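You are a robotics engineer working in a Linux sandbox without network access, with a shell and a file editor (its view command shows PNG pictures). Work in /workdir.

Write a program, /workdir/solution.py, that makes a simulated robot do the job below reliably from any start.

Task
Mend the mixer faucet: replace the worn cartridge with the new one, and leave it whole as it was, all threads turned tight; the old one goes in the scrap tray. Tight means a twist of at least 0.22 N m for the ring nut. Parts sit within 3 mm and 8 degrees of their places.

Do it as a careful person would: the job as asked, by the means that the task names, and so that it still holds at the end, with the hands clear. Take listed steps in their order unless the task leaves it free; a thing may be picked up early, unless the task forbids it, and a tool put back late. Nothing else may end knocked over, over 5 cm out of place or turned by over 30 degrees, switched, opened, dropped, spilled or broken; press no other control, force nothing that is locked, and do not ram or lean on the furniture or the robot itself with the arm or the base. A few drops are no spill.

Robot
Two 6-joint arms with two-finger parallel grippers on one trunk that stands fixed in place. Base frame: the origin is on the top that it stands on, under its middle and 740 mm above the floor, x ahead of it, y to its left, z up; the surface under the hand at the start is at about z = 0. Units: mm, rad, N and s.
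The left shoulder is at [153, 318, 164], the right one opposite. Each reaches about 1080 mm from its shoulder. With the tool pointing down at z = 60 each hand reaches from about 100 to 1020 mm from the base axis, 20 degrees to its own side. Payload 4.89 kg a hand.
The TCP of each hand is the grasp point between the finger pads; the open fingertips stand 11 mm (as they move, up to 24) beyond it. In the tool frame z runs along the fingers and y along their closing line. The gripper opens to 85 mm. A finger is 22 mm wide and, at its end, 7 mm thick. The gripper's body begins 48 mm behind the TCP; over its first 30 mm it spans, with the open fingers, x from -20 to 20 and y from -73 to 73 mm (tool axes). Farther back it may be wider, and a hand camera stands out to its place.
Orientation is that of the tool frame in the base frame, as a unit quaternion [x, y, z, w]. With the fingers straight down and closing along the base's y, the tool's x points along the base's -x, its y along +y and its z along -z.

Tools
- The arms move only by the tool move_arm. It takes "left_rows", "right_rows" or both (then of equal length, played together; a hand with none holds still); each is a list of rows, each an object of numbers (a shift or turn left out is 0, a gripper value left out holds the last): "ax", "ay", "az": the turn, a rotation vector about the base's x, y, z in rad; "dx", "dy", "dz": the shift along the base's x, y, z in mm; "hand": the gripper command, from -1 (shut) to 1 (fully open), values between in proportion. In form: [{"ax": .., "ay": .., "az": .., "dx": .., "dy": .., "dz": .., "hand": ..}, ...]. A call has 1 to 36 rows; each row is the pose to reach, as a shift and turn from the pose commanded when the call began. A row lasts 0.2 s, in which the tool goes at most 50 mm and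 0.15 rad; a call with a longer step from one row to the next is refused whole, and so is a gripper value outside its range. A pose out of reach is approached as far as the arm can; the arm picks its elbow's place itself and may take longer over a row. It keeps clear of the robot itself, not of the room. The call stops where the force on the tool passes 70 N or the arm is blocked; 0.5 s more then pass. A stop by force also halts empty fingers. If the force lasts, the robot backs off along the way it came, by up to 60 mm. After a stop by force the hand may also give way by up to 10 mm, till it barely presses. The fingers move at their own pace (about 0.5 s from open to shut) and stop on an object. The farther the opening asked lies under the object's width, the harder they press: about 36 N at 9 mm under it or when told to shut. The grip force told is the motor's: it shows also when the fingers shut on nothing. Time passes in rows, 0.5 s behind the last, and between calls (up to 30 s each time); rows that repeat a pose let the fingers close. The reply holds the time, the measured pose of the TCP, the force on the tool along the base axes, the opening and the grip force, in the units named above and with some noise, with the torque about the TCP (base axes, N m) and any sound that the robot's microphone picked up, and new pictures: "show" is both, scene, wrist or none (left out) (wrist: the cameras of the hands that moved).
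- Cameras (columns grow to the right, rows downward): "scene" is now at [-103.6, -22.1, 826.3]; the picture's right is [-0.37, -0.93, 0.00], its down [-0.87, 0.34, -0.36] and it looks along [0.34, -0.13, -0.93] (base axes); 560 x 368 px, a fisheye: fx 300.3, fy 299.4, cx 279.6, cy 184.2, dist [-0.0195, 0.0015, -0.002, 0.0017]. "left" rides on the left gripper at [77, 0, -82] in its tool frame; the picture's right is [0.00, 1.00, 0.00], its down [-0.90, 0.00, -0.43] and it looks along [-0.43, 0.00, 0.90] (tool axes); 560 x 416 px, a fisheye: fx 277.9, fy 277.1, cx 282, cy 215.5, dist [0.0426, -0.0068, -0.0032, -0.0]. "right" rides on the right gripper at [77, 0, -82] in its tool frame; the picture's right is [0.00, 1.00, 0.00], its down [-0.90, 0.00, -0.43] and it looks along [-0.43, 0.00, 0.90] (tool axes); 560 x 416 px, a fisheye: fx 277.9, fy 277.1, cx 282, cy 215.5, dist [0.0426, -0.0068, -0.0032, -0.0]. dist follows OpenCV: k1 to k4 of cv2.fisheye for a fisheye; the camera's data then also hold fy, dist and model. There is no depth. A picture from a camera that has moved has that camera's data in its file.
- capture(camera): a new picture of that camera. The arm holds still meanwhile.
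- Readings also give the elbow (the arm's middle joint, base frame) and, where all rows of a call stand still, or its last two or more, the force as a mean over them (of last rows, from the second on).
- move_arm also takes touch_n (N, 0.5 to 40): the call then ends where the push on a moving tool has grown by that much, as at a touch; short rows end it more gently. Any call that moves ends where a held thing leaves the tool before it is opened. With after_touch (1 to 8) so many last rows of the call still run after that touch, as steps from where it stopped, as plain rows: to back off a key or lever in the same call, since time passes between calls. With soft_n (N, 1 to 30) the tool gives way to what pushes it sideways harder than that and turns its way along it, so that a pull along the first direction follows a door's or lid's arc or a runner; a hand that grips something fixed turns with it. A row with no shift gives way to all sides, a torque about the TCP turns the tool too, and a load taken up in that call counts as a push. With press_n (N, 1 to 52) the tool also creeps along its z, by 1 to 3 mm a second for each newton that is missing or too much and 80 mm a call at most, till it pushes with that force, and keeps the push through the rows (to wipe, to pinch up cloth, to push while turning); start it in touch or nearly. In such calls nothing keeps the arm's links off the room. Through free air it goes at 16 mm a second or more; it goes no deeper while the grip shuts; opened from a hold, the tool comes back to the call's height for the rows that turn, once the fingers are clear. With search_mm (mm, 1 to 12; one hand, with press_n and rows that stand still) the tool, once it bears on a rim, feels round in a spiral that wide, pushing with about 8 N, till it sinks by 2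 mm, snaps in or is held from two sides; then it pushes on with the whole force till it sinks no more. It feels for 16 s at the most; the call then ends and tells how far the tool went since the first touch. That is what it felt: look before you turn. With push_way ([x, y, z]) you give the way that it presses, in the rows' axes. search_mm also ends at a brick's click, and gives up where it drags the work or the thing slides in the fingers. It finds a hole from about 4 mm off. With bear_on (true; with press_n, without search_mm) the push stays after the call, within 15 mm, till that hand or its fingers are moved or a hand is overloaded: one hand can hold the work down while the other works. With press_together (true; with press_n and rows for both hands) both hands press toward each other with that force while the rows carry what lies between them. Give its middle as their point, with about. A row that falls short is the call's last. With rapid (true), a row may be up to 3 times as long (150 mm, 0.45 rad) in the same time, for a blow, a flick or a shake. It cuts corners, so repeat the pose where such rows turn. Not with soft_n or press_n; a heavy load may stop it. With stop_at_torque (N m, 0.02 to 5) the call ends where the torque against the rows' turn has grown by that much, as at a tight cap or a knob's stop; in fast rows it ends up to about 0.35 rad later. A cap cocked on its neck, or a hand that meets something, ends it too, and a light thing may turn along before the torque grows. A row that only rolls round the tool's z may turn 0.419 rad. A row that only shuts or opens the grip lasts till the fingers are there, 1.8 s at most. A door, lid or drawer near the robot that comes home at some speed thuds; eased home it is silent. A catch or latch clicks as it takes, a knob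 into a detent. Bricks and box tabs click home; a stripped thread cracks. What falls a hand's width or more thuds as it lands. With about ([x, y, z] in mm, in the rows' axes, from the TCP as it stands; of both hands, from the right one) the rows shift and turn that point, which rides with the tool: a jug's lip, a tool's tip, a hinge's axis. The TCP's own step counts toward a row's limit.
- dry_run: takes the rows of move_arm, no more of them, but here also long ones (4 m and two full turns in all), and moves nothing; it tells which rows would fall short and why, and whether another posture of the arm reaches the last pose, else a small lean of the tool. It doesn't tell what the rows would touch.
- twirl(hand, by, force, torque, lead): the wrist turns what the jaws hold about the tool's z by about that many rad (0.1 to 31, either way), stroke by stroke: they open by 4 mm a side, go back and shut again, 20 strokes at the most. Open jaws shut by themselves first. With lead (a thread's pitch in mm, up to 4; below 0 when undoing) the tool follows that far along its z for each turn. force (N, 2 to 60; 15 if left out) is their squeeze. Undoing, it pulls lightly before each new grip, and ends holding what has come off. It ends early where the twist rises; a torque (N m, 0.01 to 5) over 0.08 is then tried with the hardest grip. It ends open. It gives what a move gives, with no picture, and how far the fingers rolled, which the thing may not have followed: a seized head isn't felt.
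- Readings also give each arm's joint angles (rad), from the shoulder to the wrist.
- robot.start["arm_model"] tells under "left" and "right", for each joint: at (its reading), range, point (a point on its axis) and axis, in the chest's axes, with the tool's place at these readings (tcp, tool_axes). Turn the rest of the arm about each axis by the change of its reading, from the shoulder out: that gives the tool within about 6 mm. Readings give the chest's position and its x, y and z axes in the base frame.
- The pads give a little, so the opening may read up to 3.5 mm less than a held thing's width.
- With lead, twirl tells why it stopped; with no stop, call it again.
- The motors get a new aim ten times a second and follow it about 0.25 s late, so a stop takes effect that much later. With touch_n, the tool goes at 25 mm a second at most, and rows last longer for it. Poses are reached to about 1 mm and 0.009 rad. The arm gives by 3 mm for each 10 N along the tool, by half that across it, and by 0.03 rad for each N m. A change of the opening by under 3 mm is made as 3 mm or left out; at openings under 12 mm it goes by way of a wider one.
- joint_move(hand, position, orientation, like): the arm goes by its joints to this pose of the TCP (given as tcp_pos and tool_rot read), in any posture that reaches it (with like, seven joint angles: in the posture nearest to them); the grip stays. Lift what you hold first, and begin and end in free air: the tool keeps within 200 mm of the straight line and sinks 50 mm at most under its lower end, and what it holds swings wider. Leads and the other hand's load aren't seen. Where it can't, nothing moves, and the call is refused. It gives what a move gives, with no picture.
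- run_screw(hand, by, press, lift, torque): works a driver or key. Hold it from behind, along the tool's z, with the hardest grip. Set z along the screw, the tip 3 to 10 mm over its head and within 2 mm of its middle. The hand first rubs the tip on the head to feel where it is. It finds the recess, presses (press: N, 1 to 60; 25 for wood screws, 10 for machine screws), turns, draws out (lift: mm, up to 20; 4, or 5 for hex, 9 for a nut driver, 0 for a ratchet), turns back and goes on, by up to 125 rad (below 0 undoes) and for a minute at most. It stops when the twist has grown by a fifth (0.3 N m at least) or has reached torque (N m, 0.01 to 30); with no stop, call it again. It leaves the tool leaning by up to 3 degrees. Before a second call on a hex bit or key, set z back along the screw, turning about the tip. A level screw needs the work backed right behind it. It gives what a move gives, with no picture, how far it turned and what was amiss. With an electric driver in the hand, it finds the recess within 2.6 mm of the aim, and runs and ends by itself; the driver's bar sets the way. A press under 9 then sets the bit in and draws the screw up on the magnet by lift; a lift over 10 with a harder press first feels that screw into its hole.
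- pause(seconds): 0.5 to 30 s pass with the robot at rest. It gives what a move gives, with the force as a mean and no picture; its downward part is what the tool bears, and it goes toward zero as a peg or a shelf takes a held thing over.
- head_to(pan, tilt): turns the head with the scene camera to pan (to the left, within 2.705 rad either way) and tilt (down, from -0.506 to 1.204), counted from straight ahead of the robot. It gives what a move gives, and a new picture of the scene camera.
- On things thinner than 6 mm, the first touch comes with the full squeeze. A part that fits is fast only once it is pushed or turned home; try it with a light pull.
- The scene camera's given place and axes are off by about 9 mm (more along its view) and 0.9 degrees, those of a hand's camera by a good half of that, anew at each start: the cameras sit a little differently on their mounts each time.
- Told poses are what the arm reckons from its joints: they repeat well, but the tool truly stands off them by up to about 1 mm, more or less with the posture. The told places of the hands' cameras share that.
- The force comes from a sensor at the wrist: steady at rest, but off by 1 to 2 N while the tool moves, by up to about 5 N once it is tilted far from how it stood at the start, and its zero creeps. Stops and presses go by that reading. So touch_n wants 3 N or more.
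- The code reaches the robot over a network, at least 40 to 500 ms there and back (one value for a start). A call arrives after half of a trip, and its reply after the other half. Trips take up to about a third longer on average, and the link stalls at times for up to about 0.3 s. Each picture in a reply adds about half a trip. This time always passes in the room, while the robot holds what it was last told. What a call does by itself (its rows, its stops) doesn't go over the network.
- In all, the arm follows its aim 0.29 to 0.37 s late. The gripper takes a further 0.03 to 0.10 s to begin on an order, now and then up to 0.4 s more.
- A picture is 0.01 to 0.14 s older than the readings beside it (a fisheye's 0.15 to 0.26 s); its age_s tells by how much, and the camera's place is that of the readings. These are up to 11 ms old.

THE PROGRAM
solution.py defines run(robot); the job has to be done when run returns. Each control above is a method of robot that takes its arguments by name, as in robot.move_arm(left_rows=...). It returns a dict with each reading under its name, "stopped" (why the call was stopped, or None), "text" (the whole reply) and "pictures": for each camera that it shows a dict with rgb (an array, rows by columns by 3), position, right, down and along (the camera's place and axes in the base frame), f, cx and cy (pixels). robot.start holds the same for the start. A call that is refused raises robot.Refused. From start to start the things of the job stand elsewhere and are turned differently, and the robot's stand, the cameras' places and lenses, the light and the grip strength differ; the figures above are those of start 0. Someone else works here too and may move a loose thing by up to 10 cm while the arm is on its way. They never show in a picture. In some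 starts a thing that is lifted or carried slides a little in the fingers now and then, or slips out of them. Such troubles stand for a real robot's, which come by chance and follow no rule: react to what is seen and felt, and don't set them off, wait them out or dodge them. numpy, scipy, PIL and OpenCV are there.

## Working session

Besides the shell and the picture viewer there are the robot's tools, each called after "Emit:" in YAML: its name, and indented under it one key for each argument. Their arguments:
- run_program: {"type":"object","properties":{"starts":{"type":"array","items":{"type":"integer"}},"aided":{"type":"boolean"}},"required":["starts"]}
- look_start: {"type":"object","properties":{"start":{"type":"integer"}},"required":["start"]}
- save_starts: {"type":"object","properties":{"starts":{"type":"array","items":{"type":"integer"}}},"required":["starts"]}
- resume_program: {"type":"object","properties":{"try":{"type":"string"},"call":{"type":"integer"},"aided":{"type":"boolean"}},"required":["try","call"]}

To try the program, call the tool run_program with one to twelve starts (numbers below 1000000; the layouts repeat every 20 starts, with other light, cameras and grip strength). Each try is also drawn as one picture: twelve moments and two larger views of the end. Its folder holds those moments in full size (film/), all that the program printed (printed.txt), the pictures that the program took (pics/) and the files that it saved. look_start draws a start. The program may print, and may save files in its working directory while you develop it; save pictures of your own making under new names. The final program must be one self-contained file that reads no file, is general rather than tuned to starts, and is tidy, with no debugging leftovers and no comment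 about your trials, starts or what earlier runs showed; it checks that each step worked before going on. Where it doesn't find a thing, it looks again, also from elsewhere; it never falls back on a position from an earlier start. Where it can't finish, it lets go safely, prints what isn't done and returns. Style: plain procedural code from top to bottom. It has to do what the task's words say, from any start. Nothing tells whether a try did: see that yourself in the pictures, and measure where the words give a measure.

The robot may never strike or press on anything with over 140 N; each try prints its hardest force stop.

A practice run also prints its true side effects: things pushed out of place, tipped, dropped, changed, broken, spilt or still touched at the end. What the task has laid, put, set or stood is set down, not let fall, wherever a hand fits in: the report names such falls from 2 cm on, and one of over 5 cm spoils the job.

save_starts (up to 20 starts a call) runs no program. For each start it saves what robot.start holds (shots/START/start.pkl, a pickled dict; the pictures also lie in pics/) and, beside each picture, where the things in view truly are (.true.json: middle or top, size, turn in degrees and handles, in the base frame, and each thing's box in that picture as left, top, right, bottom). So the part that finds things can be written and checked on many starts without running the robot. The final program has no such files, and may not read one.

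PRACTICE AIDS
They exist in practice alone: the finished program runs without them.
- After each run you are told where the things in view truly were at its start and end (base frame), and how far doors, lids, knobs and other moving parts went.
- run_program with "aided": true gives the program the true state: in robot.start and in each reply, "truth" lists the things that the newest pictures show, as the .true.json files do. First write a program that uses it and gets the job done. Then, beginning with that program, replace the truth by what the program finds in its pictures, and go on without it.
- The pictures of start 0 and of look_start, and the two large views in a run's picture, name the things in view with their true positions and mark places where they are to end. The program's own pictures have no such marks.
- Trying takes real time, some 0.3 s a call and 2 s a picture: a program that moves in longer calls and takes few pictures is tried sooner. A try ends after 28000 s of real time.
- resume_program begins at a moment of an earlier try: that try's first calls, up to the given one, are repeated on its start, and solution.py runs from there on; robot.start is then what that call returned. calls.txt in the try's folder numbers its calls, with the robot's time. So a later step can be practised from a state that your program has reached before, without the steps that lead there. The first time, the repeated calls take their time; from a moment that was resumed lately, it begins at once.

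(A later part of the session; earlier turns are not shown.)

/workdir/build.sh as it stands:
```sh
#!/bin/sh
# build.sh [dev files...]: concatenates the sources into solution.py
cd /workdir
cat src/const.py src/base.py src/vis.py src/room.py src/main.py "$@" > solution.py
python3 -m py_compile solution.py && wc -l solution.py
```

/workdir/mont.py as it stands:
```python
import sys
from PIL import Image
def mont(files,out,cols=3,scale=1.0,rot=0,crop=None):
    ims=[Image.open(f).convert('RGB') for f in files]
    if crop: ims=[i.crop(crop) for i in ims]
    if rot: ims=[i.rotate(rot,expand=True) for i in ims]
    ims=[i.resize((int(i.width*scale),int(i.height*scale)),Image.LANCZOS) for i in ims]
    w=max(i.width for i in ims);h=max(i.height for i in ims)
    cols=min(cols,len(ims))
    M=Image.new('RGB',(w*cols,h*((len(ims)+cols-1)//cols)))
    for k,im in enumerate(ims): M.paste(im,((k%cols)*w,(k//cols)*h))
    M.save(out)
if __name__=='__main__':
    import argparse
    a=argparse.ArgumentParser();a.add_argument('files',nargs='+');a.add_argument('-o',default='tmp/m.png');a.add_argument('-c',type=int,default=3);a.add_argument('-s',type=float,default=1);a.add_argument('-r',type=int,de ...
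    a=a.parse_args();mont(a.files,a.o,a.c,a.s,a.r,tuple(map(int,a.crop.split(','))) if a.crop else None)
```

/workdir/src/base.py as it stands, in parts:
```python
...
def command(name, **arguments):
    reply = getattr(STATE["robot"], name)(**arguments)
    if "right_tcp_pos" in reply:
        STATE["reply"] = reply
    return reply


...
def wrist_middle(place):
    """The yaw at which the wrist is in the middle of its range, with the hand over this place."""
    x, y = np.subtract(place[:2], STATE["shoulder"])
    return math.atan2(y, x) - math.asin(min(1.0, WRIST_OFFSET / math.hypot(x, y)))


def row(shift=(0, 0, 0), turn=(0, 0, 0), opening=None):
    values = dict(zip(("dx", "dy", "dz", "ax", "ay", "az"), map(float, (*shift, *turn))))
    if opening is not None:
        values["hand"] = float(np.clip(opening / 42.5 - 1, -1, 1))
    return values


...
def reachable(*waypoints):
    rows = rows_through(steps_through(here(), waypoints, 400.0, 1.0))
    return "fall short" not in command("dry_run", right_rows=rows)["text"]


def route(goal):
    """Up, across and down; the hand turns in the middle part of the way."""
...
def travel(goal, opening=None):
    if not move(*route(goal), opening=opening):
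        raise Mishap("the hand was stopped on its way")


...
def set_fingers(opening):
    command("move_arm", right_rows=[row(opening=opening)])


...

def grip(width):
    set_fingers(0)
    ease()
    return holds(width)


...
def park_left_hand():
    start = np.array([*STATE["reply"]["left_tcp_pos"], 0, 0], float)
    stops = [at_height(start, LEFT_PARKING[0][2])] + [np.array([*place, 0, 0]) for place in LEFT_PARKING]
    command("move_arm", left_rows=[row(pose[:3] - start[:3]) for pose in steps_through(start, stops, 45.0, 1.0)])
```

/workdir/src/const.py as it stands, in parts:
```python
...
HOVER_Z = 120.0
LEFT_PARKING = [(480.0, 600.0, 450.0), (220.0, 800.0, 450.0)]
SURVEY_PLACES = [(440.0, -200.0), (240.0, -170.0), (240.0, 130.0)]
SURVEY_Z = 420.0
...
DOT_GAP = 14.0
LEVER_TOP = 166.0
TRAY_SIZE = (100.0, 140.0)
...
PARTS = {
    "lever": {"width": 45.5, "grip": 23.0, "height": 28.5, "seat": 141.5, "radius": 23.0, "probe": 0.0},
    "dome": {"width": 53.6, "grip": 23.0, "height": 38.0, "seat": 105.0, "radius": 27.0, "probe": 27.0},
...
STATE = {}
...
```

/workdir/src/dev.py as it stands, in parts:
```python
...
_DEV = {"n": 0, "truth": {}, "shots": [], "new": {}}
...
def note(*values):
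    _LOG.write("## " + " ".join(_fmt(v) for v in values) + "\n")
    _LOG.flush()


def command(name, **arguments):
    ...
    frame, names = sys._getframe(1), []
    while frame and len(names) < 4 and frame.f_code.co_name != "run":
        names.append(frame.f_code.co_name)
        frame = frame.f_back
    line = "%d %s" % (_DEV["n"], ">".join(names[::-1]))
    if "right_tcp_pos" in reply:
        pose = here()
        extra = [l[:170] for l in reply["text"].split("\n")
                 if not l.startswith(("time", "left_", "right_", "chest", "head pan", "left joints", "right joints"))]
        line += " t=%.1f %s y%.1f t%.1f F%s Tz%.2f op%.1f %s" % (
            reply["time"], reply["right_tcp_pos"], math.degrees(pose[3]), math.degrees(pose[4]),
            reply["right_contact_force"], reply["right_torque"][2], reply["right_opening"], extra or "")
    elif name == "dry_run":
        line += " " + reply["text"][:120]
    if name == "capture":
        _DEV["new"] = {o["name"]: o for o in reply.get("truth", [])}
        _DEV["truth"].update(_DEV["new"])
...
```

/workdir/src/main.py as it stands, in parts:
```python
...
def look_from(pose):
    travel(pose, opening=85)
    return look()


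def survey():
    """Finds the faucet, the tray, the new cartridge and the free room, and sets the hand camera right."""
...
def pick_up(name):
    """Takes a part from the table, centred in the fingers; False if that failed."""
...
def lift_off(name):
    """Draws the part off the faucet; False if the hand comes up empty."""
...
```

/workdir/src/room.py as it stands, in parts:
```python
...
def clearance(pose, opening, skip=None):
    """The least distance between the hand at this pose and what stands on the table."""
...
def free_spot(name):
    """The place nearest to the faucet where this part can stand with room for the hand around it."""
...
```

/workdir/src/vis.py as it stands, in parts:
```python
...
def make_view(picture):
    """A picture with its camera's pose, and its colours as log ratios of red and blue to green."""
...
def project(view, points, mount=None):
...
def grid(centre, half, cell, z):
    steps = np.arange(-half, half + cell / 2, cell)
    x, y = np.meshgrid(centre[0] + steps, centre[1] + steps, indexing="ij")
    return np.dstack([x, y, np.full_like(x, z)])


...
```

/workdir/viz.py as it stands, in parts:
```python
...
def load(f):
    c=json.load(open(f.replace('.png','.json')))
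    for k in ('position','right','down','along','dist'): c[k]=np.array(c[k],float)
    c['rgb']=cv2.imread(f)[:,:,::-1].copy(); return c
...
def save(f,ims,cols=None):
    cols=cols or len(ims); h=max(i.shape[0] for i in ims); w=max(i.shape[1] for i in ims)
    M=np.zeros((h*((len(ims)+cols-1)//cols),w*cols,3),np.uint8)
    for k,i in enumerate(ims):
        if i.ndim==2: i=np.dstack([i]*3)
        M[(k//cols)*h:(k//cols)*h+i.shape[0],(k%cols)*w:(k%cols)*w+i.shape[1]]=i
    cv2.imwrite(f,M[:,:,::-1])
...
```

```bash
cd /workdir
sed -i 's/"left joints", "right joints"))/"left joints", "right joints", "stops so far"))/' src/dev.py
grep -B2 'passed its limit' runs/015_start9/log.txt | cut -c1-150
cat > shots.py <<'E'
import pickle,glob,viz,numpy as np
def shots(run):
    d=pickle.load(open(f'runs/{run}/dev.pkl','rb'))
    fs=sorted(glob.glob(f'runs/{run}/pics/*_right.png'))
    fs={int(f.split('/')[-1].split('_')[0]):f for f in fs}
    for s in d['shots']: s['file']=fs.get(s['call']); s['state']=d['state']
    return [s for s in d['shots'] if s['file']]
KEY={'lever':'faucet lever','dome':'faucet dome','ring nut':'ring nut','new cartridge':'new cartridge','worn cartridge':'worn cartridge'}
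def load_src(g,files=('const','base','vis')):
    exec(''.join(open(f'/workdir/src/{f}.py').read() for f in files),g)
E
python3 - <<'E'
from shots import *
load_src(globals())
ims=[]
for s in (1,6,8,11):
    S=shots(f'015_start{s}'); STATE.update(S[0]['state']); row1=[];row2=[]
    for name in ('lever','dome','ring nut','new cartridge'):
        for sh in S:
            t=sh['truth'].get(KEY[name])
            if 'pick_up' in sh['by'] and t and t['centre'][2]<50 and math.dist(t['centre'][:2],sh['pose'][:2])<45:
                p=viz.load(sh['file']); v=make_view(p)
                u=project(v,t['centre']).astype(int); h=85 if name=='lever' else 50
                sl=np.s_[max(0,u[1]-h):u[1]+h,u[0]-h:u[0]+h]
                row1.append(cv2.resize(p['rgb'][sl],(200,200),interpolation=cv2.INTER_CUBIC))
                c=v['colour']-STATE['table_colour']
                m=np.dstack([np.clip(np.hypot(c[...,0],c[...,1])/0.3,0,1)]*3)
                row2.append(cv2.resize(np.uint8(255*m[sl]),(200,200),interpolation=cv2.INTER_CUBIC)); break
    ims+=row1+row2
viz.save('tmp/a.png',ims,8)
E
```

```text
103 fit>feel_top>travel>move t=211.9 [370.1, 80.2, 220.2] y180.0 t-0.1 F[0.7, -0.7, 1.3] Tz0.01 op0.0 
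104 fit>feel_top>descend>move t=214.5 [369.9, 80.5, 185.3] y180.0 t-0.1 F[0.4, -0.2, 1.5] Tz-0.01 op0.0 ["stopped in row 10 (right hand): the force on
105 fit>feel_top>press t=215.9 [370.3, 81.1, 185.4] y179.9 t-0.3 F[0.7, 0.0, 1.4] Tz0.00 op0.0 ['stops so far: 1, the hardest at 70 N', 'stopped in ro
```

View /workdir/tmp/a.png

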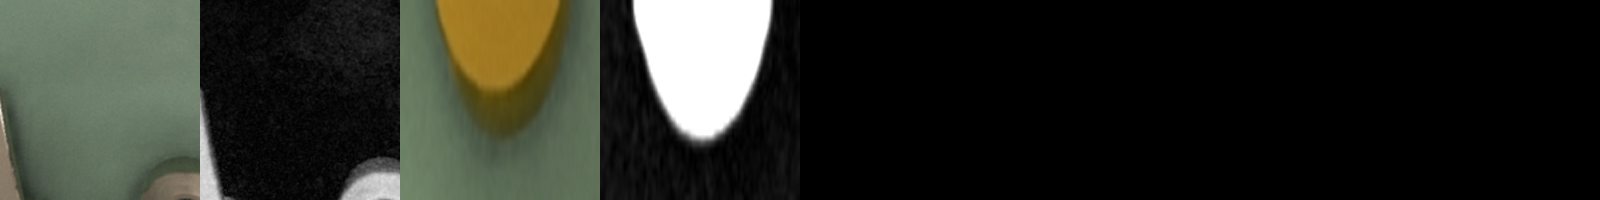

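```bash
cd /workdir && ls runs/015_start1/pics | grep png | tr '\n' ' '; echo; grep -n look runs/015_start1/log.txt | grep -v 'travel' | cut -d: -f2 | cut -d' ' -f1 | tr '\n' ' '; echo; sed -n 1,12p runs/015_start1/calls.txt | cut -c1-120; grep '^105 ' runs/015_start9/log.txt | cut -c1-500; grep -c . runs/015_start1/calls.txt
```

```text
000_left.png 000_right.png 000_scene.png 004_right.png 006_right.png 009_right.png 012_right.png 014_right.png 017_right.png 025_right.png 031_right.png 041_right.png 047_right.png 092_right.png 098_right.png 106_right.png 112_right.png 115_right.png 122_right.png 136_right.png 139_right.png 150_right.png 190_right.png 193_right.png 203_right.png 217_right.png 220_right.png 229_right.png 232_right.png 238_right.png 250_right.png 252_right.png 
3 5 7 9 11 13 19 24 31 36 71 76 82 87 90 96 108 111 120 155 158 167 179 182 190 193 199 210 212 
1 4.0 s move_arm
2 6.5 s move_arm
3 6.8 s capture
4 9.4 s move_arm
5 9.7 s capture
6 12.8 s move_arm
7 13.1 s capture
8 21.3 s move_arm
9 21.6 s capture
10 25.8 s move_arm
11 26.1 s capture
12 30.2 s move_arm
105 fit>feel_top>press t=215.9 [370.3, 81.1, 185.4] y179.9 t-0.3 F[0.7, 0.0, 1.4] Tz0.00 op0.0 ['stops so far: 1, the hardest at 70 N', 'stopped in row 4 (right hand): the force on the tool passed its limit at 70 N (the readings are from after the stop); the commanded pose is now the measured one']
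212
```

```bash
cd /workdir && python3 - <<'E'
s=open('shots.py').read()
s=s.replace('''    fs={int(f.split('/')[-1].split('_')[0]):f for f in fs}
    for s in d['shots']: s['file']=fs.get(s['call']); s['state']=d['state']
''','''    fs=fs[-len(d['shots']):]
    for s,f in zip(d['shots'],fs): s['file']=f; s['state']=d['state']
''')
open('shots.py','w').write(s)
E
cat > t3.py <<'E'
from shots import *
load_src(globals())
ims=[]
for s in (1,6,8,11):
    S=shots(f'015_start{s}'); STATE.update(S[0]['state']); row1=[];row2=[]
    for name in ('lever','dome','ring nut','new cartridge'):
        for sh in S:
            t=sh['truth'].get(KEY[name])
            if 'pick_up' in sh['by'] and t and t['centre'][2]<50 and math.dist(t['centre'][:2],sh['pose'][:2])<45:
                p=viz.load(sh['file']); v=make_view(p)
                u=project(v,t['centre']).astype(int); h=100 if name=='lever' else 50
                sl=np.s_[max(0,u[1]-h):u[1]+h,u[0]-h:u[0]+h]
                row1.append(cv2.resize(p['rgb'][sl],(200,200),interpolation=cv2.INTER_CUBIC))
                c=v['colour']-STATE['table_colour']
                m=np.dstack([np.clip(np.hypot(c[...,0],c[...,1])/0.3,0,1)]*3)
                row2.append(cv2.resize(np.uint8(255*m[sl]),(200,200),interpolation=cv2.INTER_CUBIC)); break
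    ims+=row1+row2
viz.save('tmp/a.png',ims,8)
E
python3 t3.py
```

```text
(no output)
```

View /workdir/tmp/a.png

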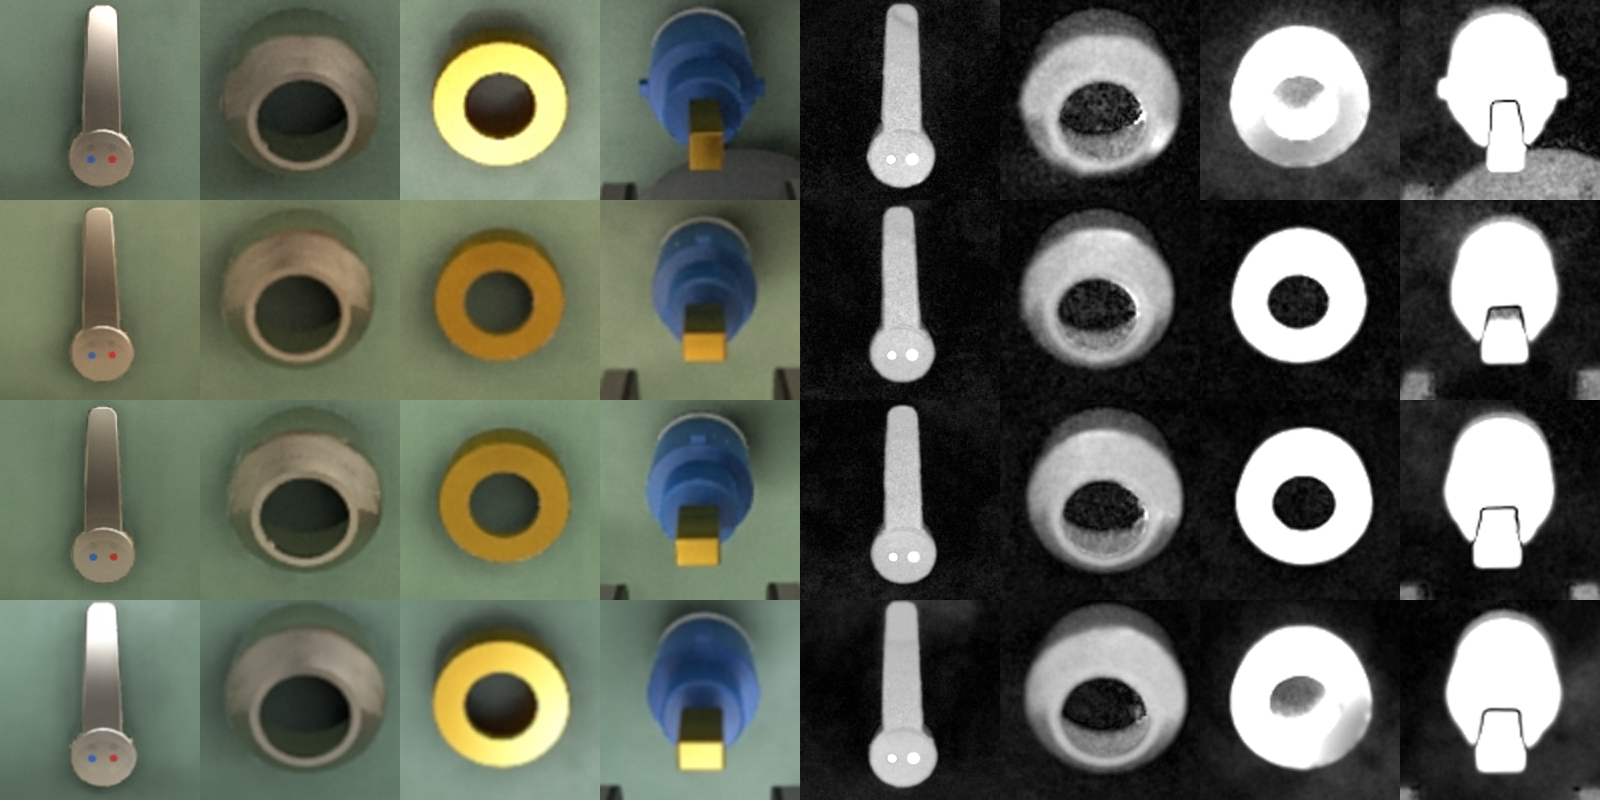

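```bash
cd /workdir && cat > t4.py <<'E'
from shots import *
load_src(globals())
ims=[]
def top(sh,c,z,half,cell):
    p=viz.load(sh['file']); v=make_view(p); u=project(v,grid(c,half,cell,z)[::-1,::-1]).astype(np.float32)
    return cv2.remap(p['rgb'],u[...,0],u[...,1],cv2.INTER_CUBIC)
for s,name,z in ((10,'lever',25),(2,'ring nut',10)):
    S=shots(f'015_start{s}'); STATE.update(S[0]['state'])
    for sh in S[-3:-1][:2 if s==10 else 1]:
        t=sh['truth'].get(KEY[name]); print(t,sh['pose'])
        if t: ims.append(top(sh,t['centre'],z,80,0.4))
viz.save('tmp/a.png',ims,4)
E
python3 t4.py; python3 mont.py $(ls runs/002_start4/pics/*right.png | head -12 | tail -8) -o tmp/b.png -c 4 -s 0.7
```

```text
{'name': 'faucet lever', 'centre': [449.0, 114.0, 18.0], 'size': [46.0, 121.0, 25.0], 'yaw': 121.0, 'tilt': 90, 'foot_top_z': [-14.0, 49.0]} [ 4.16200000e+02  6.52000000e+01  2.30200000e+02  7.99402157e-03
 -1.97602123e-03]
{'name': 'faucet lever', 'centre': [448.0, 115.0, 17.0], 'size': [46.0, 121.0, 25.0], 'yaw': 121.0, 'tilt': 90, 'foot_top_z': [-14.0, 49.0]} [ 4.16200000e+02  6.53000000e+01  2.29900000e+02  5.99995800e-03
 -3.99995867e-03]
{'name': 'ring nut', 'centre': [538.0, -223.0, 9.0], 'size': [48.0, 48.0, 17.0], 'yaw': 159.0, 'tilt': 179, 'foot_top_z': [0.0, 18.0]} [ 4.93800000e+02 -1.83100000e+02  2.30500000e+02  5.21976045e-01
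 -2.52110660e-04]
```

View /workdir/tmp/a.png

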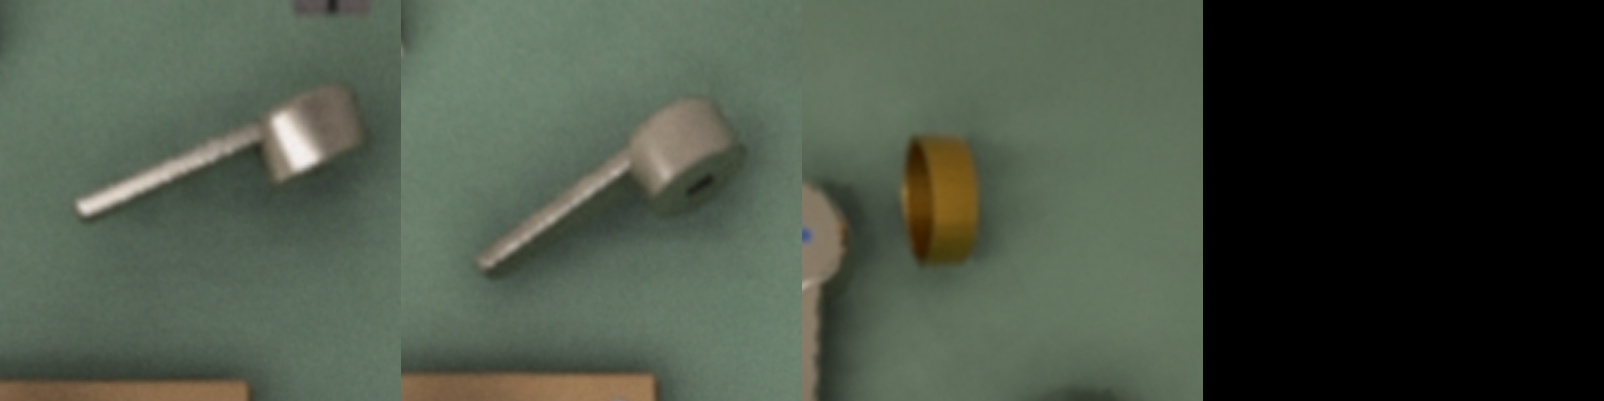

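```bash
cd /workdir && cat > ed.py <<'E'
def sub(f,a,b,n=1):
    s=open(f).read(); assert a in s,(f,a); open(f,'w').write(s.replace(a,b) if n==0 else s.replace(a,b,n))
E
python3 - <<'E'
from ed import sub
sub('src/const.py','(220.0, 800.0, 450.0)','(300.0, 790.0, 450.0), (-20.0, 790.0, 450.0)')
sub('src/const.py','LEVER_TOP = 166.0','LEVER_TOP = 170.0')
sub('src/const.py','"height": 28.5, "seat": 141.5','"height": 24.7, "seat": 145.3')
sub('src/base.py','''def grip(width):
    set_fingers(0)
''','''def grip(width):
    set_fingers(width - 10)
''')
E
cat > src/x_drop.py <<'E'


def run(robot):
    shoulder = robot.start["arm_model"]["right"]["point"][0][:2]
    STATE.update(robot=robot, reply=robot.start, mount=np.zeros(6), loose={}, tops={},
                 shoulder=np.add(shoulder, robot.start["chest position"][:2]))
    park_left_hand()
    survey()
    rng = np.random.default_rng(int(abs(STATE["mount"][0]) * 1e5))
    for name in ("new cartridge", "lever", "dome", "ring nut", "worn cartridge"):
        try:
            if not (pick_up(name) if name == "new cartridge" else lift_off(name)):
                continue
            place = free_spot(name)
            yaw = wrist_middle(place) + rng.uniform(-1.5, 1.5)
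            travel((*place, 230, yaw, rng.uniform(-0.6, 0.6)))
            turn = rng.normal(0, 0.06, 3)
            command("move_arm", right_rows=[row(turn=turn, opening=80)])
            command("pause", seconds=3)
            look_from((place[0] - 60, place[1], 330, 0, 0))
            thing = _DEV["new"].get({"lever": "faucet lever", "dome": "faucet dome"}.get(name, name))
            note("fell", name, place, thing and (thing["centre"], thing["yaw"], thing["tilt"]))
            if thing is None:
                continue
            x, y, _ = thing["centre"]
            STATE["loose"][name] = np.array([x, y, 0])
            for turn in (0, 1.57):
                pose = (x, y, 150, turn, 0)
                if clearance(pose, 85, name) > 5 and reachable(*route(pose)):
                    look_from(pose)
        except Mishap as e:
            note("mishap", e)
    for x, y in SURVEY_PLACES:
        look_from((x, y, SURVEY_Z, 0, 0))
E
./build.sh src/dev.py src/x_drop.py
```

```text
834 solution.py
```

Emit:
run_program:
  starts: [20,24,25,29,30,31,33,35,36,39]
  aided: true

```text
start 20: the program ran to its end; ended at 259 s after 124 calls; force stops 0; side effects: mx worn was dropped, not set down; mx lever was dropped, not set down; mx nut was dropped, not set down; mx cartridge was dropped, not set down; picture: runs/016_start20/film.png
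truly, at the start (base frame, mm): new cartridge middle [98.0, 8.0, 36.0], turned -36.0 degrees; faucet lever middle [232.0, 180.0, 156.0], turned -90.0 degrees; faucet dome middle [270.0, 180.0, 124.0], turned -90.0 degrees; scrap top [300.0, -20.0, 4.0], turned -90.0 degrees; leaflet middle [556.0, 459.0, 133.0], turned -99.0 degrees; scrap tray middle [300.0, -20.0, 11.0], turned -90.0 degrees
truly, at the end (base frame, mm): new cartridge middle [360.0, 208.0, 21.0], turned -53.0 degrees; faucet lever middle [427.0, 226.0, 17.0], turned 121.0 degrees; ring nut middle [440.0, -19.0, 8.0], turned -135.0 degrees; faucet dome middle [468.0, 96.0, 19.0], turned -48.0 degrees; worn cartridge middle [527.0, 45.0, 17.0], turned -67.0 degrees; scrap top [300.0, -20.0, 4.0], turned -90.0 degrees; scrap tray middle [300.0, -20.0, 11.0], turned -90.0 degrees

start 24: the program crashed; ended at 81 s after 38 calls; force stops 0; side effects: mx lever is still touched; picture: runs/016_start24/film.png
truly, at the start (base frame, mm): new cartridge middle [194.0, 24.0, 36.0], turned -19.0 degrees; faucet lever middle [332.0, 130.0, 156.0], turned -90.0 degrees; faucet dome middle [370.0, 130.0, 124.0], turned -90.0 degrees; scrap top [400.0, -70.0, 4.0], turned -90.0 degrees; scrap tray middle [400.0, -70.0, 11.0], turned -90.0 degrees; leaflet middle [677.0, 332.0, 133.0], turned -93.0 degrees
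truly, at the end (base frame, mm): new cartridge middle [275.0, 72.0, 21.0], turned 65.0 degrees; faucet lever middle [272.0, -102.0, 235.0], turned 34.0 degrees; ring nut middle [370.0, 130.0, 121.0], turned -90.0 degrees; faucet dome middle [370.0, 130.0, 124.0], turned -90.0 degrees; worn cartridge middle [370.0, 130.0, 126.0], turned -90.0 degrees; scrap top [400.0, -70.0, 4.0], turned -90.0 degrees; scrap tray middle [400.0, -70.0, 11.0], turned -90.0 degrees
Traceback (most recent call last):
  File "solution.py", line 818, in run
    command("move_arm", right_rows=[row(turn=turn, opening=80)])
    ~~~~~~~^^^^^^^^^^^^^^^^^^^^^^^^^^^^^^^^^^^^^^^^^^^^^^^^^^^^^
  File "solution.py", line 759, in command
    reply = _command(name, **arguments)
  File "solution.py", line 63, in command
    reply = getattr(STATE["robot"], name)(**arguments)
Refused: row 1 steps farther than a row can; nothing moved

start 25: the program crashed; ended at 111 s after 54 calls; force stops 0; side effects: mx dome is still touched; picture: runs/016_start25/film.png
truly, at the start (base frame, mm): new cartridge middle [300.0, -124.0, 36.0], turned 176.0 degrees; faucet lever middle [332.0, 30.0, 156.0], turned -90.0 degrees; faucet dome middle [370.0, 30.0, 124.0], turned -90.0 degrees; scrap top [400.0, -170.0, 4.0], turned -90.0 degrees; leaflet middle [604.0, 166.0, 133.0], turned -79.0 degrees; scrap tray middle [400.0, -170.0, 11.0], turned -90.0 degrees
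truly, at the end (base frame, mm): new cartridge middle [163.0, -90.0, 21.0], turned 163.0 degrees; faucet lever middle [227.0, 164.0, 13.0], turned -35.0 degrees; ring nut middle [370.0, 30.0, 121.0], turned -90.0 degrees; faucet dome middle [550.0, -180.0, 225.0], turned -108.0 degrees; worn cartridge middle [370.0, 30.0, 126.0], turned -90.0 degrees; scrap top [400.0, -170.0, 4.0], turned -90.0 degrees; scrap tray middle [400.0, -170.0, 11.0], turned -90.0 degrees; leaflet middle [604.0, 166.0, 133.0], turned -79.0 degrees
Traceback (most recent call last):
  File "solution.py", line 818, in run
    command("move_arm", right_rows=[row(turn=turn, opening=80)])
    ~~~~~~~^^^^^^^^^^^^^^^^^^^^^^^^^^^^^^^^^^^^^^^^^^^^^^^^^^^^^
  File "solution.py", line 759, in command
    reply = _command(name, **arguments)
  File "solution.py", line 63, in command
    reply = getattr(STATE["robot"], name)(**arguments)
Refused: row 1 steps farther than a row can; nothing moved

start 29: the program ran to its end; ended at 295 s after 129 calls; force stops 0; side effects: mx worn was dropped, not set down; mx cartridge was dropped, not set down; mx nut was dropped, not set down; mx lever was dropped, not set down; picture: runs/016_start29/film.png
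truly, at the start (base frame, mm): new cartridge middle [261.0, -1.0, 36.0], turned 153.0 degrees; faucet lever middle [332.0, 80.0, 156.0], turned -90.0 degrees; faucet dome middle [370.0, 80.0, 124.0], turned -90.0 degrees; scrap top [331.0, -161.0, 4.0], turned 64.0 degrees; leaflet middle [602.0, 162.0, 133.0], turned -89.0 degrees; scrap tray middle [331.0, -161.0, 11.0], turned 64.0 degrees
truly, at the end (base frame, mm): new cartridge middle [295.0, -81.0, 24.0], turned 100.0 degrees; faucet lever middle [470.0, -344.0, 13.0], turned 180.0 degrees; ring nut middle [749.0, -398.0, 8.0], turned 156.0 degrees; faucet dome middle [537.0, -185.0, 19.0], turned -93.0 degrees; worn cartridge middle [374.0, -225.0, 24.0], turned -100.0 degrees; scrap top [330.0, -161.0, 4.0], turned 62.0 degrees

start 30: the program ran to its end; ended at 326 s after 130 calls; force stops 0; side effects: mx worn was dropped, not set down; mx nut was dropped, not set down; mx lever was dropped, not set down; mx cartridge was dropped, not set down; picture: runs/016_start30/film.png
truly, at the start (base frame, mm): new cartridge middle [254.0, -77.0, 36.0], turned 133.0 degrees; faucet lever middle [282.0, 180.0, 156.0], turned -90.0 degrees; faucet dome middle [320.0, 180.0, 124.0], turned -90.0 degrees; scrap top [228.0, 28.0, 4.0], turned -179.0 degrees; leaflet middle [543.0, 437.0, 133.0], turned -71.0 degrees
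truly, at the end (base frame, mm): new cartridge middle [426.0, 38.0, 17.0], turned 139.0 degrees; faucet lever middle [281.0, -86.0, 13.0], turned -104.0 degrees; ring nut middle [484.0, 167.0, 8.0], turned 127.0 degrees; faucet dome middle [680.0, -1.0, 19.0], turned 54.0 degrees; worn cartridge middle [605.0, -1.0, 17.0], turned -157.0 degrees; scrap top [228.0, 28.0, 4.0], turned -179.0 degrees; scrap tray middle [228.0, 28.0, 11.0], turned -179.0 degrees

start 31: the program ran to its end; ended at 238 s after 119 calls; force stops 0; side effects: mx worn was dropped, not set down; mx cartridge was dropped, not set down; mx lever was dropped, not set down; mx nut was dropped, not set down; picture: runs/016_start31/film.png
truly, at the start (base frame, mm): new cartridge middle [212.0, -105.0, 36.0], turned -63.0 degrees; faucet lever middle [332.0, 30.0, 156.0], turned -90.0 degrees; faucet dome middle [370.0, 30.0, 124.0], turned -90.0 degrees; scrap top [400.0, -170.0, 4.0], turned -90.0 degrees; scrap tray middle [400.0, -170.0, 11.0], turned -90.0 degrees; leaflet middle [638.0, 85.0, 133.0], turned -96.0 degrees
truly, at the end (base frame, mm): new cartridge middle [162.0, -146.0, 17.0], turned -59.0 degrees; faucet lever middle [367.0, 263.0, 13.0], turned -66.0 degrees; ring nut middle [190.0, 232.0, 24.0], turned 8.0 degrees; faucet dome middle [40.0, 75.0, 19.0], turned -55.0 degrees; worn cartridge middle [625.0, -218.0, 17.0], turned -75.0 degrees; scrap top [400.0, -170.0, 4.0], turned -90.0 degrees

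start 33: the program ran to its end; ended at 268 s after 126 calls; force stops 0; side effects: mx worn was dropped, not set down; mx lever was dropped, not set down; mx nut was dropped, not set down; mx cartridge was dropped, not set down; picture: runs/016_start33/film.png
truly, at the start (base frame, mm): new cartridge middle [101.0, 96.0, 36.0], turned -119.0 degrees; faucet lever middle [182.0, 30.0, 156.0], turned -90.0 degrees; faucet dome middle [220.0, 30.0, 124.0], turned -90.0 degrees; scrap top [250.0, -170.0, 4.0], turned -90.0 degrees; leaflet middle [422.0, 206.0, 133.0], turned -94.0 degrees
truly, at the end (base frame, mm): new cartridge middle [405.0, -176.0, 17.0], turned -137.0 degrees; faucet lever middle [313.0, -267.0, 13.0], turned 131.0 degrees; ring nut middle [371.0, -320.0, 8.0], turned 156.0 degrees; faucet dome middle [208.0, -372.0, 19.0], turned 103.0 degrees; worn cartridge middle [475.0, -184.0, 17.0], turned -97.0 degrees; scrap top [250.0, -170.0, 4.0], turned -90.0 degrees; leaflet middle [422.0, 206.0, 133.0], turned -94.0 degrees

start 35: the program ran to its end; ended at 255 s after 123 calls; force stops 0; side effects: mx worn was dropped, not set down; mx cartridge was dropped, not set down; mx lever was dropped, not set down; mx nut was dropped, not set down; picture: runs/016_start35/film.png
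truly, at the start (base frame, mm): new cartridge middle [262.0, -183.0, 36.0], turned -95.0 degrees; faucet lever middle [332.0, 30.0, 156.0], turned -90.0 degrees; faucet dome middle [370.0, 30.0, 124.0], turned -90.0 degrees; scrap top [223.0, -18.0, 4.0], turned -140.0 degrees; leaflet middle [664.0, 213.0, 133.0], turned -82.0 degrees
truly, at the end (base frame, mm): new cartridge middle [421.0, -196.0, 17.0], turned -138.0 degrees; faucet lever middle [241.0, 32.0, 34.0], turned 92.0 degrees; ring nut middle [279.0, -159.0, 8.0], turned -156.0 degrees; faucet dome middle [264.0, 86.0, 19.0], turned 5.0 degrees; worn cartridge middle [433.0, -78.0, 17.0], turned 91.0 degrees; scrap top [224.0, -21.0, 4.0], turned -141.0 degrees; scrap tray middle [224.0, -21.0, 11.0], turned -141.0 degrees

start 36: the program crashed; ended at 81 s after 38 calls; force stops 0; side effects: mx lever is still touched; picture: runs/016_start36/film.png
truly, at the start (base frame, mm): new cartridge middle [131.0, -45.0, 36.0], turned -73.0 degrees; faucet lever middle [332.0, 80.0, 156.0], turned -90.0 degrees; faucet dome middle [370.0, 80.0, 124.0], turned -90.0 degrees; scrap top [400.0, -120.0, 4.0], turned -90.0 degrees; leaflet middle [646.0, 293.0, 133.0], turned -103.0 degrees; scrap tray middle [400.0, -120.0, 11.0], turned -90.0 degrees
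truly, at the end (base frame, mm): new cartridge middle [214.0, -38.0, 36.0], turned 36.0 degrees; faucet lever middle [633.0, -86.0, 233.0], turned 19.0 degrees; faucet dome middle [370.0, 80.0, 124.0], turned -90.0 degrees; worn cartridge middle [370.0, 80.0, 126.0], turned -90.0 degrees; scrap top [400.0, -120.0, 4.0], turned -90.0 degrees; scrap tray middle [400.0, -120.0, 11.0], turned -90.0 degrees; leaflet middle [646.0, 293.0, 133.0], turned -103.0 degrees
Traceback (most recent call last):
  File "solution.py", line 818, in run
    command("move_arm", right_rows=[row(turn=turn, opening=80)])
    ~~~~~~~^^^^^^^^^^^^^^^^^^^^^^^^^^^^^^^^^^^^^^^^^^^^^^^^^^^^^
  File "solution.py", line 759, in command
    reply = _command(name, **arguments)
  File "solution.py", line 63, in command
    reply = getattr(STATE["robot"], name)(**arguments)
Refused: row 1 steps farther than a row can; nothing moved

start 39: the program crashed; ended at 228 s after 104 calls; force stops 0; side effects: mx worn is still touched; mx lever was dropped, not set down; mx nut was dropped, not set down; mx cartridge was dropped, not set down; picture: runs/016_start39/film.png
truly, at the start (base frame, mm): new cartridge middle [64.0, -89.0, 36.0], turned -57.0 degrees; faucet lever middle [232.0, 80.0, 156.0], turned -90.0 degrees; faucet dome middle [270.0, 80.0, 124.0], turned -90.0 degrees; scrap top [300.0, -120.0, 4.0], turned -90.0 degrees; leaflet middle [534.0, 353.0, 133.0], turned -82.0 degrees; scrap tray middle [300.0, -120.0, 11.0], turned -90.0 degrees
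truly, at the end (base frame, mm): new cartridge middle [444.0, -66.0, 17.0], turned 158.0 degrees; faucet lever middle [394.0, -419.0, 13.0], turned 20.0 degrees; ring nut middle [636.0, 20.0, 8.0], turned -15.0 degrees; faucet dome middle [419.0, 190.0, 19.0], turned -136.0 degrees; worn cartridge middle [397.0, 40.0, 205.0], turned -21.0 degrees; scrap top [300.0, -120.0, 4.0], turned -90.0 degrees; scrap tray middle [300.0, -120.0, 11.0], turned -90.0 degrees; leaflet middle [534.0, 353.0, 133.0], turned -82.0 degrees
Traceback (most recent call last):
  File "solution.py", line 818, in run
    command("move_arm", right_rows=[row(turn=turn, opening=80)])
    ~~~~~~~^^^^^^^^^^^^^^^^^^^^^^^^^^^^^^^^^^^^^^^^^^^^^^^^^^^^^
  File "solution.py", line 759, in command
    reply = _command(name, **arguments)
  File "solution.py", line 63, in command
    reply = getattr(STATE["robot"], name)(**arguments)
Refused: row 1 steps farther than a row can; nothing moved
```

```bash
cd /workdir && grep -h '## fell' runs/016_*/log.txt | sed 's/## fell //; s/\.00//g' | sort | cut -c1-80; cat > t4.py <<'E'
from shots import *
load_src(globals())
out={}
for run in sorted(glob.glob('runs/016_*')):
    S=shots(run[5:]); STATE.update(S[0]['state']); done=set()
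    for sh in S:
        if abs(sh['pose'][2]-150)>5: continue
        for name in KEY:
            t=sh['truth'].get(KEY[name])
            if t and name not in done and math.dist(t['centre'][:2],sh['pose'][:2])<4:
                done.add(name)
                p=viz.load(sh['file']); v=make_view(p); u=project(v,t['centre']).astype(int); h=85 if name=='lever' else 55
                im=cv2.resize(p['rgb'][max(0,u[1]-h):u[1]+h,u[0]-h:u[0]+h],(170,170),interpolation=cv2.INTER_CUBIC)
                cv2.putText(im,f"{run[-2:]} {t['tilt']}",(2,14),0,.5,(255,0,0),1)
                out.setdefault(name,[]).append(im)
ims=[]
for n in KEY: ims+=(out[n]+[np.zeros((170,170,3),np.uint8)]*9)[:8]
viz.save('tmp/a.png',ims,8)
E
python3 t4.py
```

```text
dome [200 170] [[40 75 19] -55 0]
dome [220 170] [[264 86 19] 5 180]
dome [430 -320] [[208 -372 19] 103 0]
dome [450 80] [[468 96 19] -48 0]
dome [490 -180] [[537 -185 19] -93 0]
dome [570 80] [[680 -1 19] 54 180]
lever [230 170] [[227 164 13] -35 0]
lever [230 170] [[367 263 13] -66 180]
lever [330 -280] [[394 -419 13] 20 0]
lever [340 -110] [[281 -86 13] -104 0]
lever [350 -330] [[313 -267 13] 131 180]
lever [520 70] [[427 226 17] 121 90]
lever [540 -230] [[470 -344 13] 180 180]
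new cartridge [220 -60] [[295 -81 24] 99 78]
new cartridge [230 -10] [[275 72 21] 65 85]
new cartridge [230 -110] [[162 -146 17] -59 90]
new cartridge [230 -110] [[163 -90 21] 163 85]
new cartridge [230 -60] [[214 -38 36] 36 0]
new cartridge [370 -140] [[421 -196 17] -138 90]
new cartridge [390 -150] [[413 -171 17] -134 90]
new cartridge [420 140] [[360 208 21] -53 85]
new cartridge [420 20] [[444 -66 17] 158 90]
new cartridge [470 90] [[426 38 17] 139 90]
ring nut [200 170] [[190 232 24] 8 90]
ring nut [280 -160] [[279 -159 8] -156 0]
ring nut [420 -320] [[371 -320 8] 156 0]
ring nut [440 -20] [[440 -19 8] -135 0]
ring nut [570 80] [[484 167 8] 127 0]
ring nut [580 -300] [[749 -398 8] 156 0]
ring nut [580 20] [[636 20 8] -15 180]
worn cartridge [440 -240] [[374 -225 24] -100 78]
worn cartridge [510 -80] [[433 -78 17] 91 90]
worn cartridge [540 -240] [[625 -218 17] -75 90]
worn cartridge [550 -190] [[475 -184 17] -97 90]
worn cartridge [570 80] [[605 -1 17] -157 90]
worn cartridge [580 70] [[527 45 17] -67 90]
```

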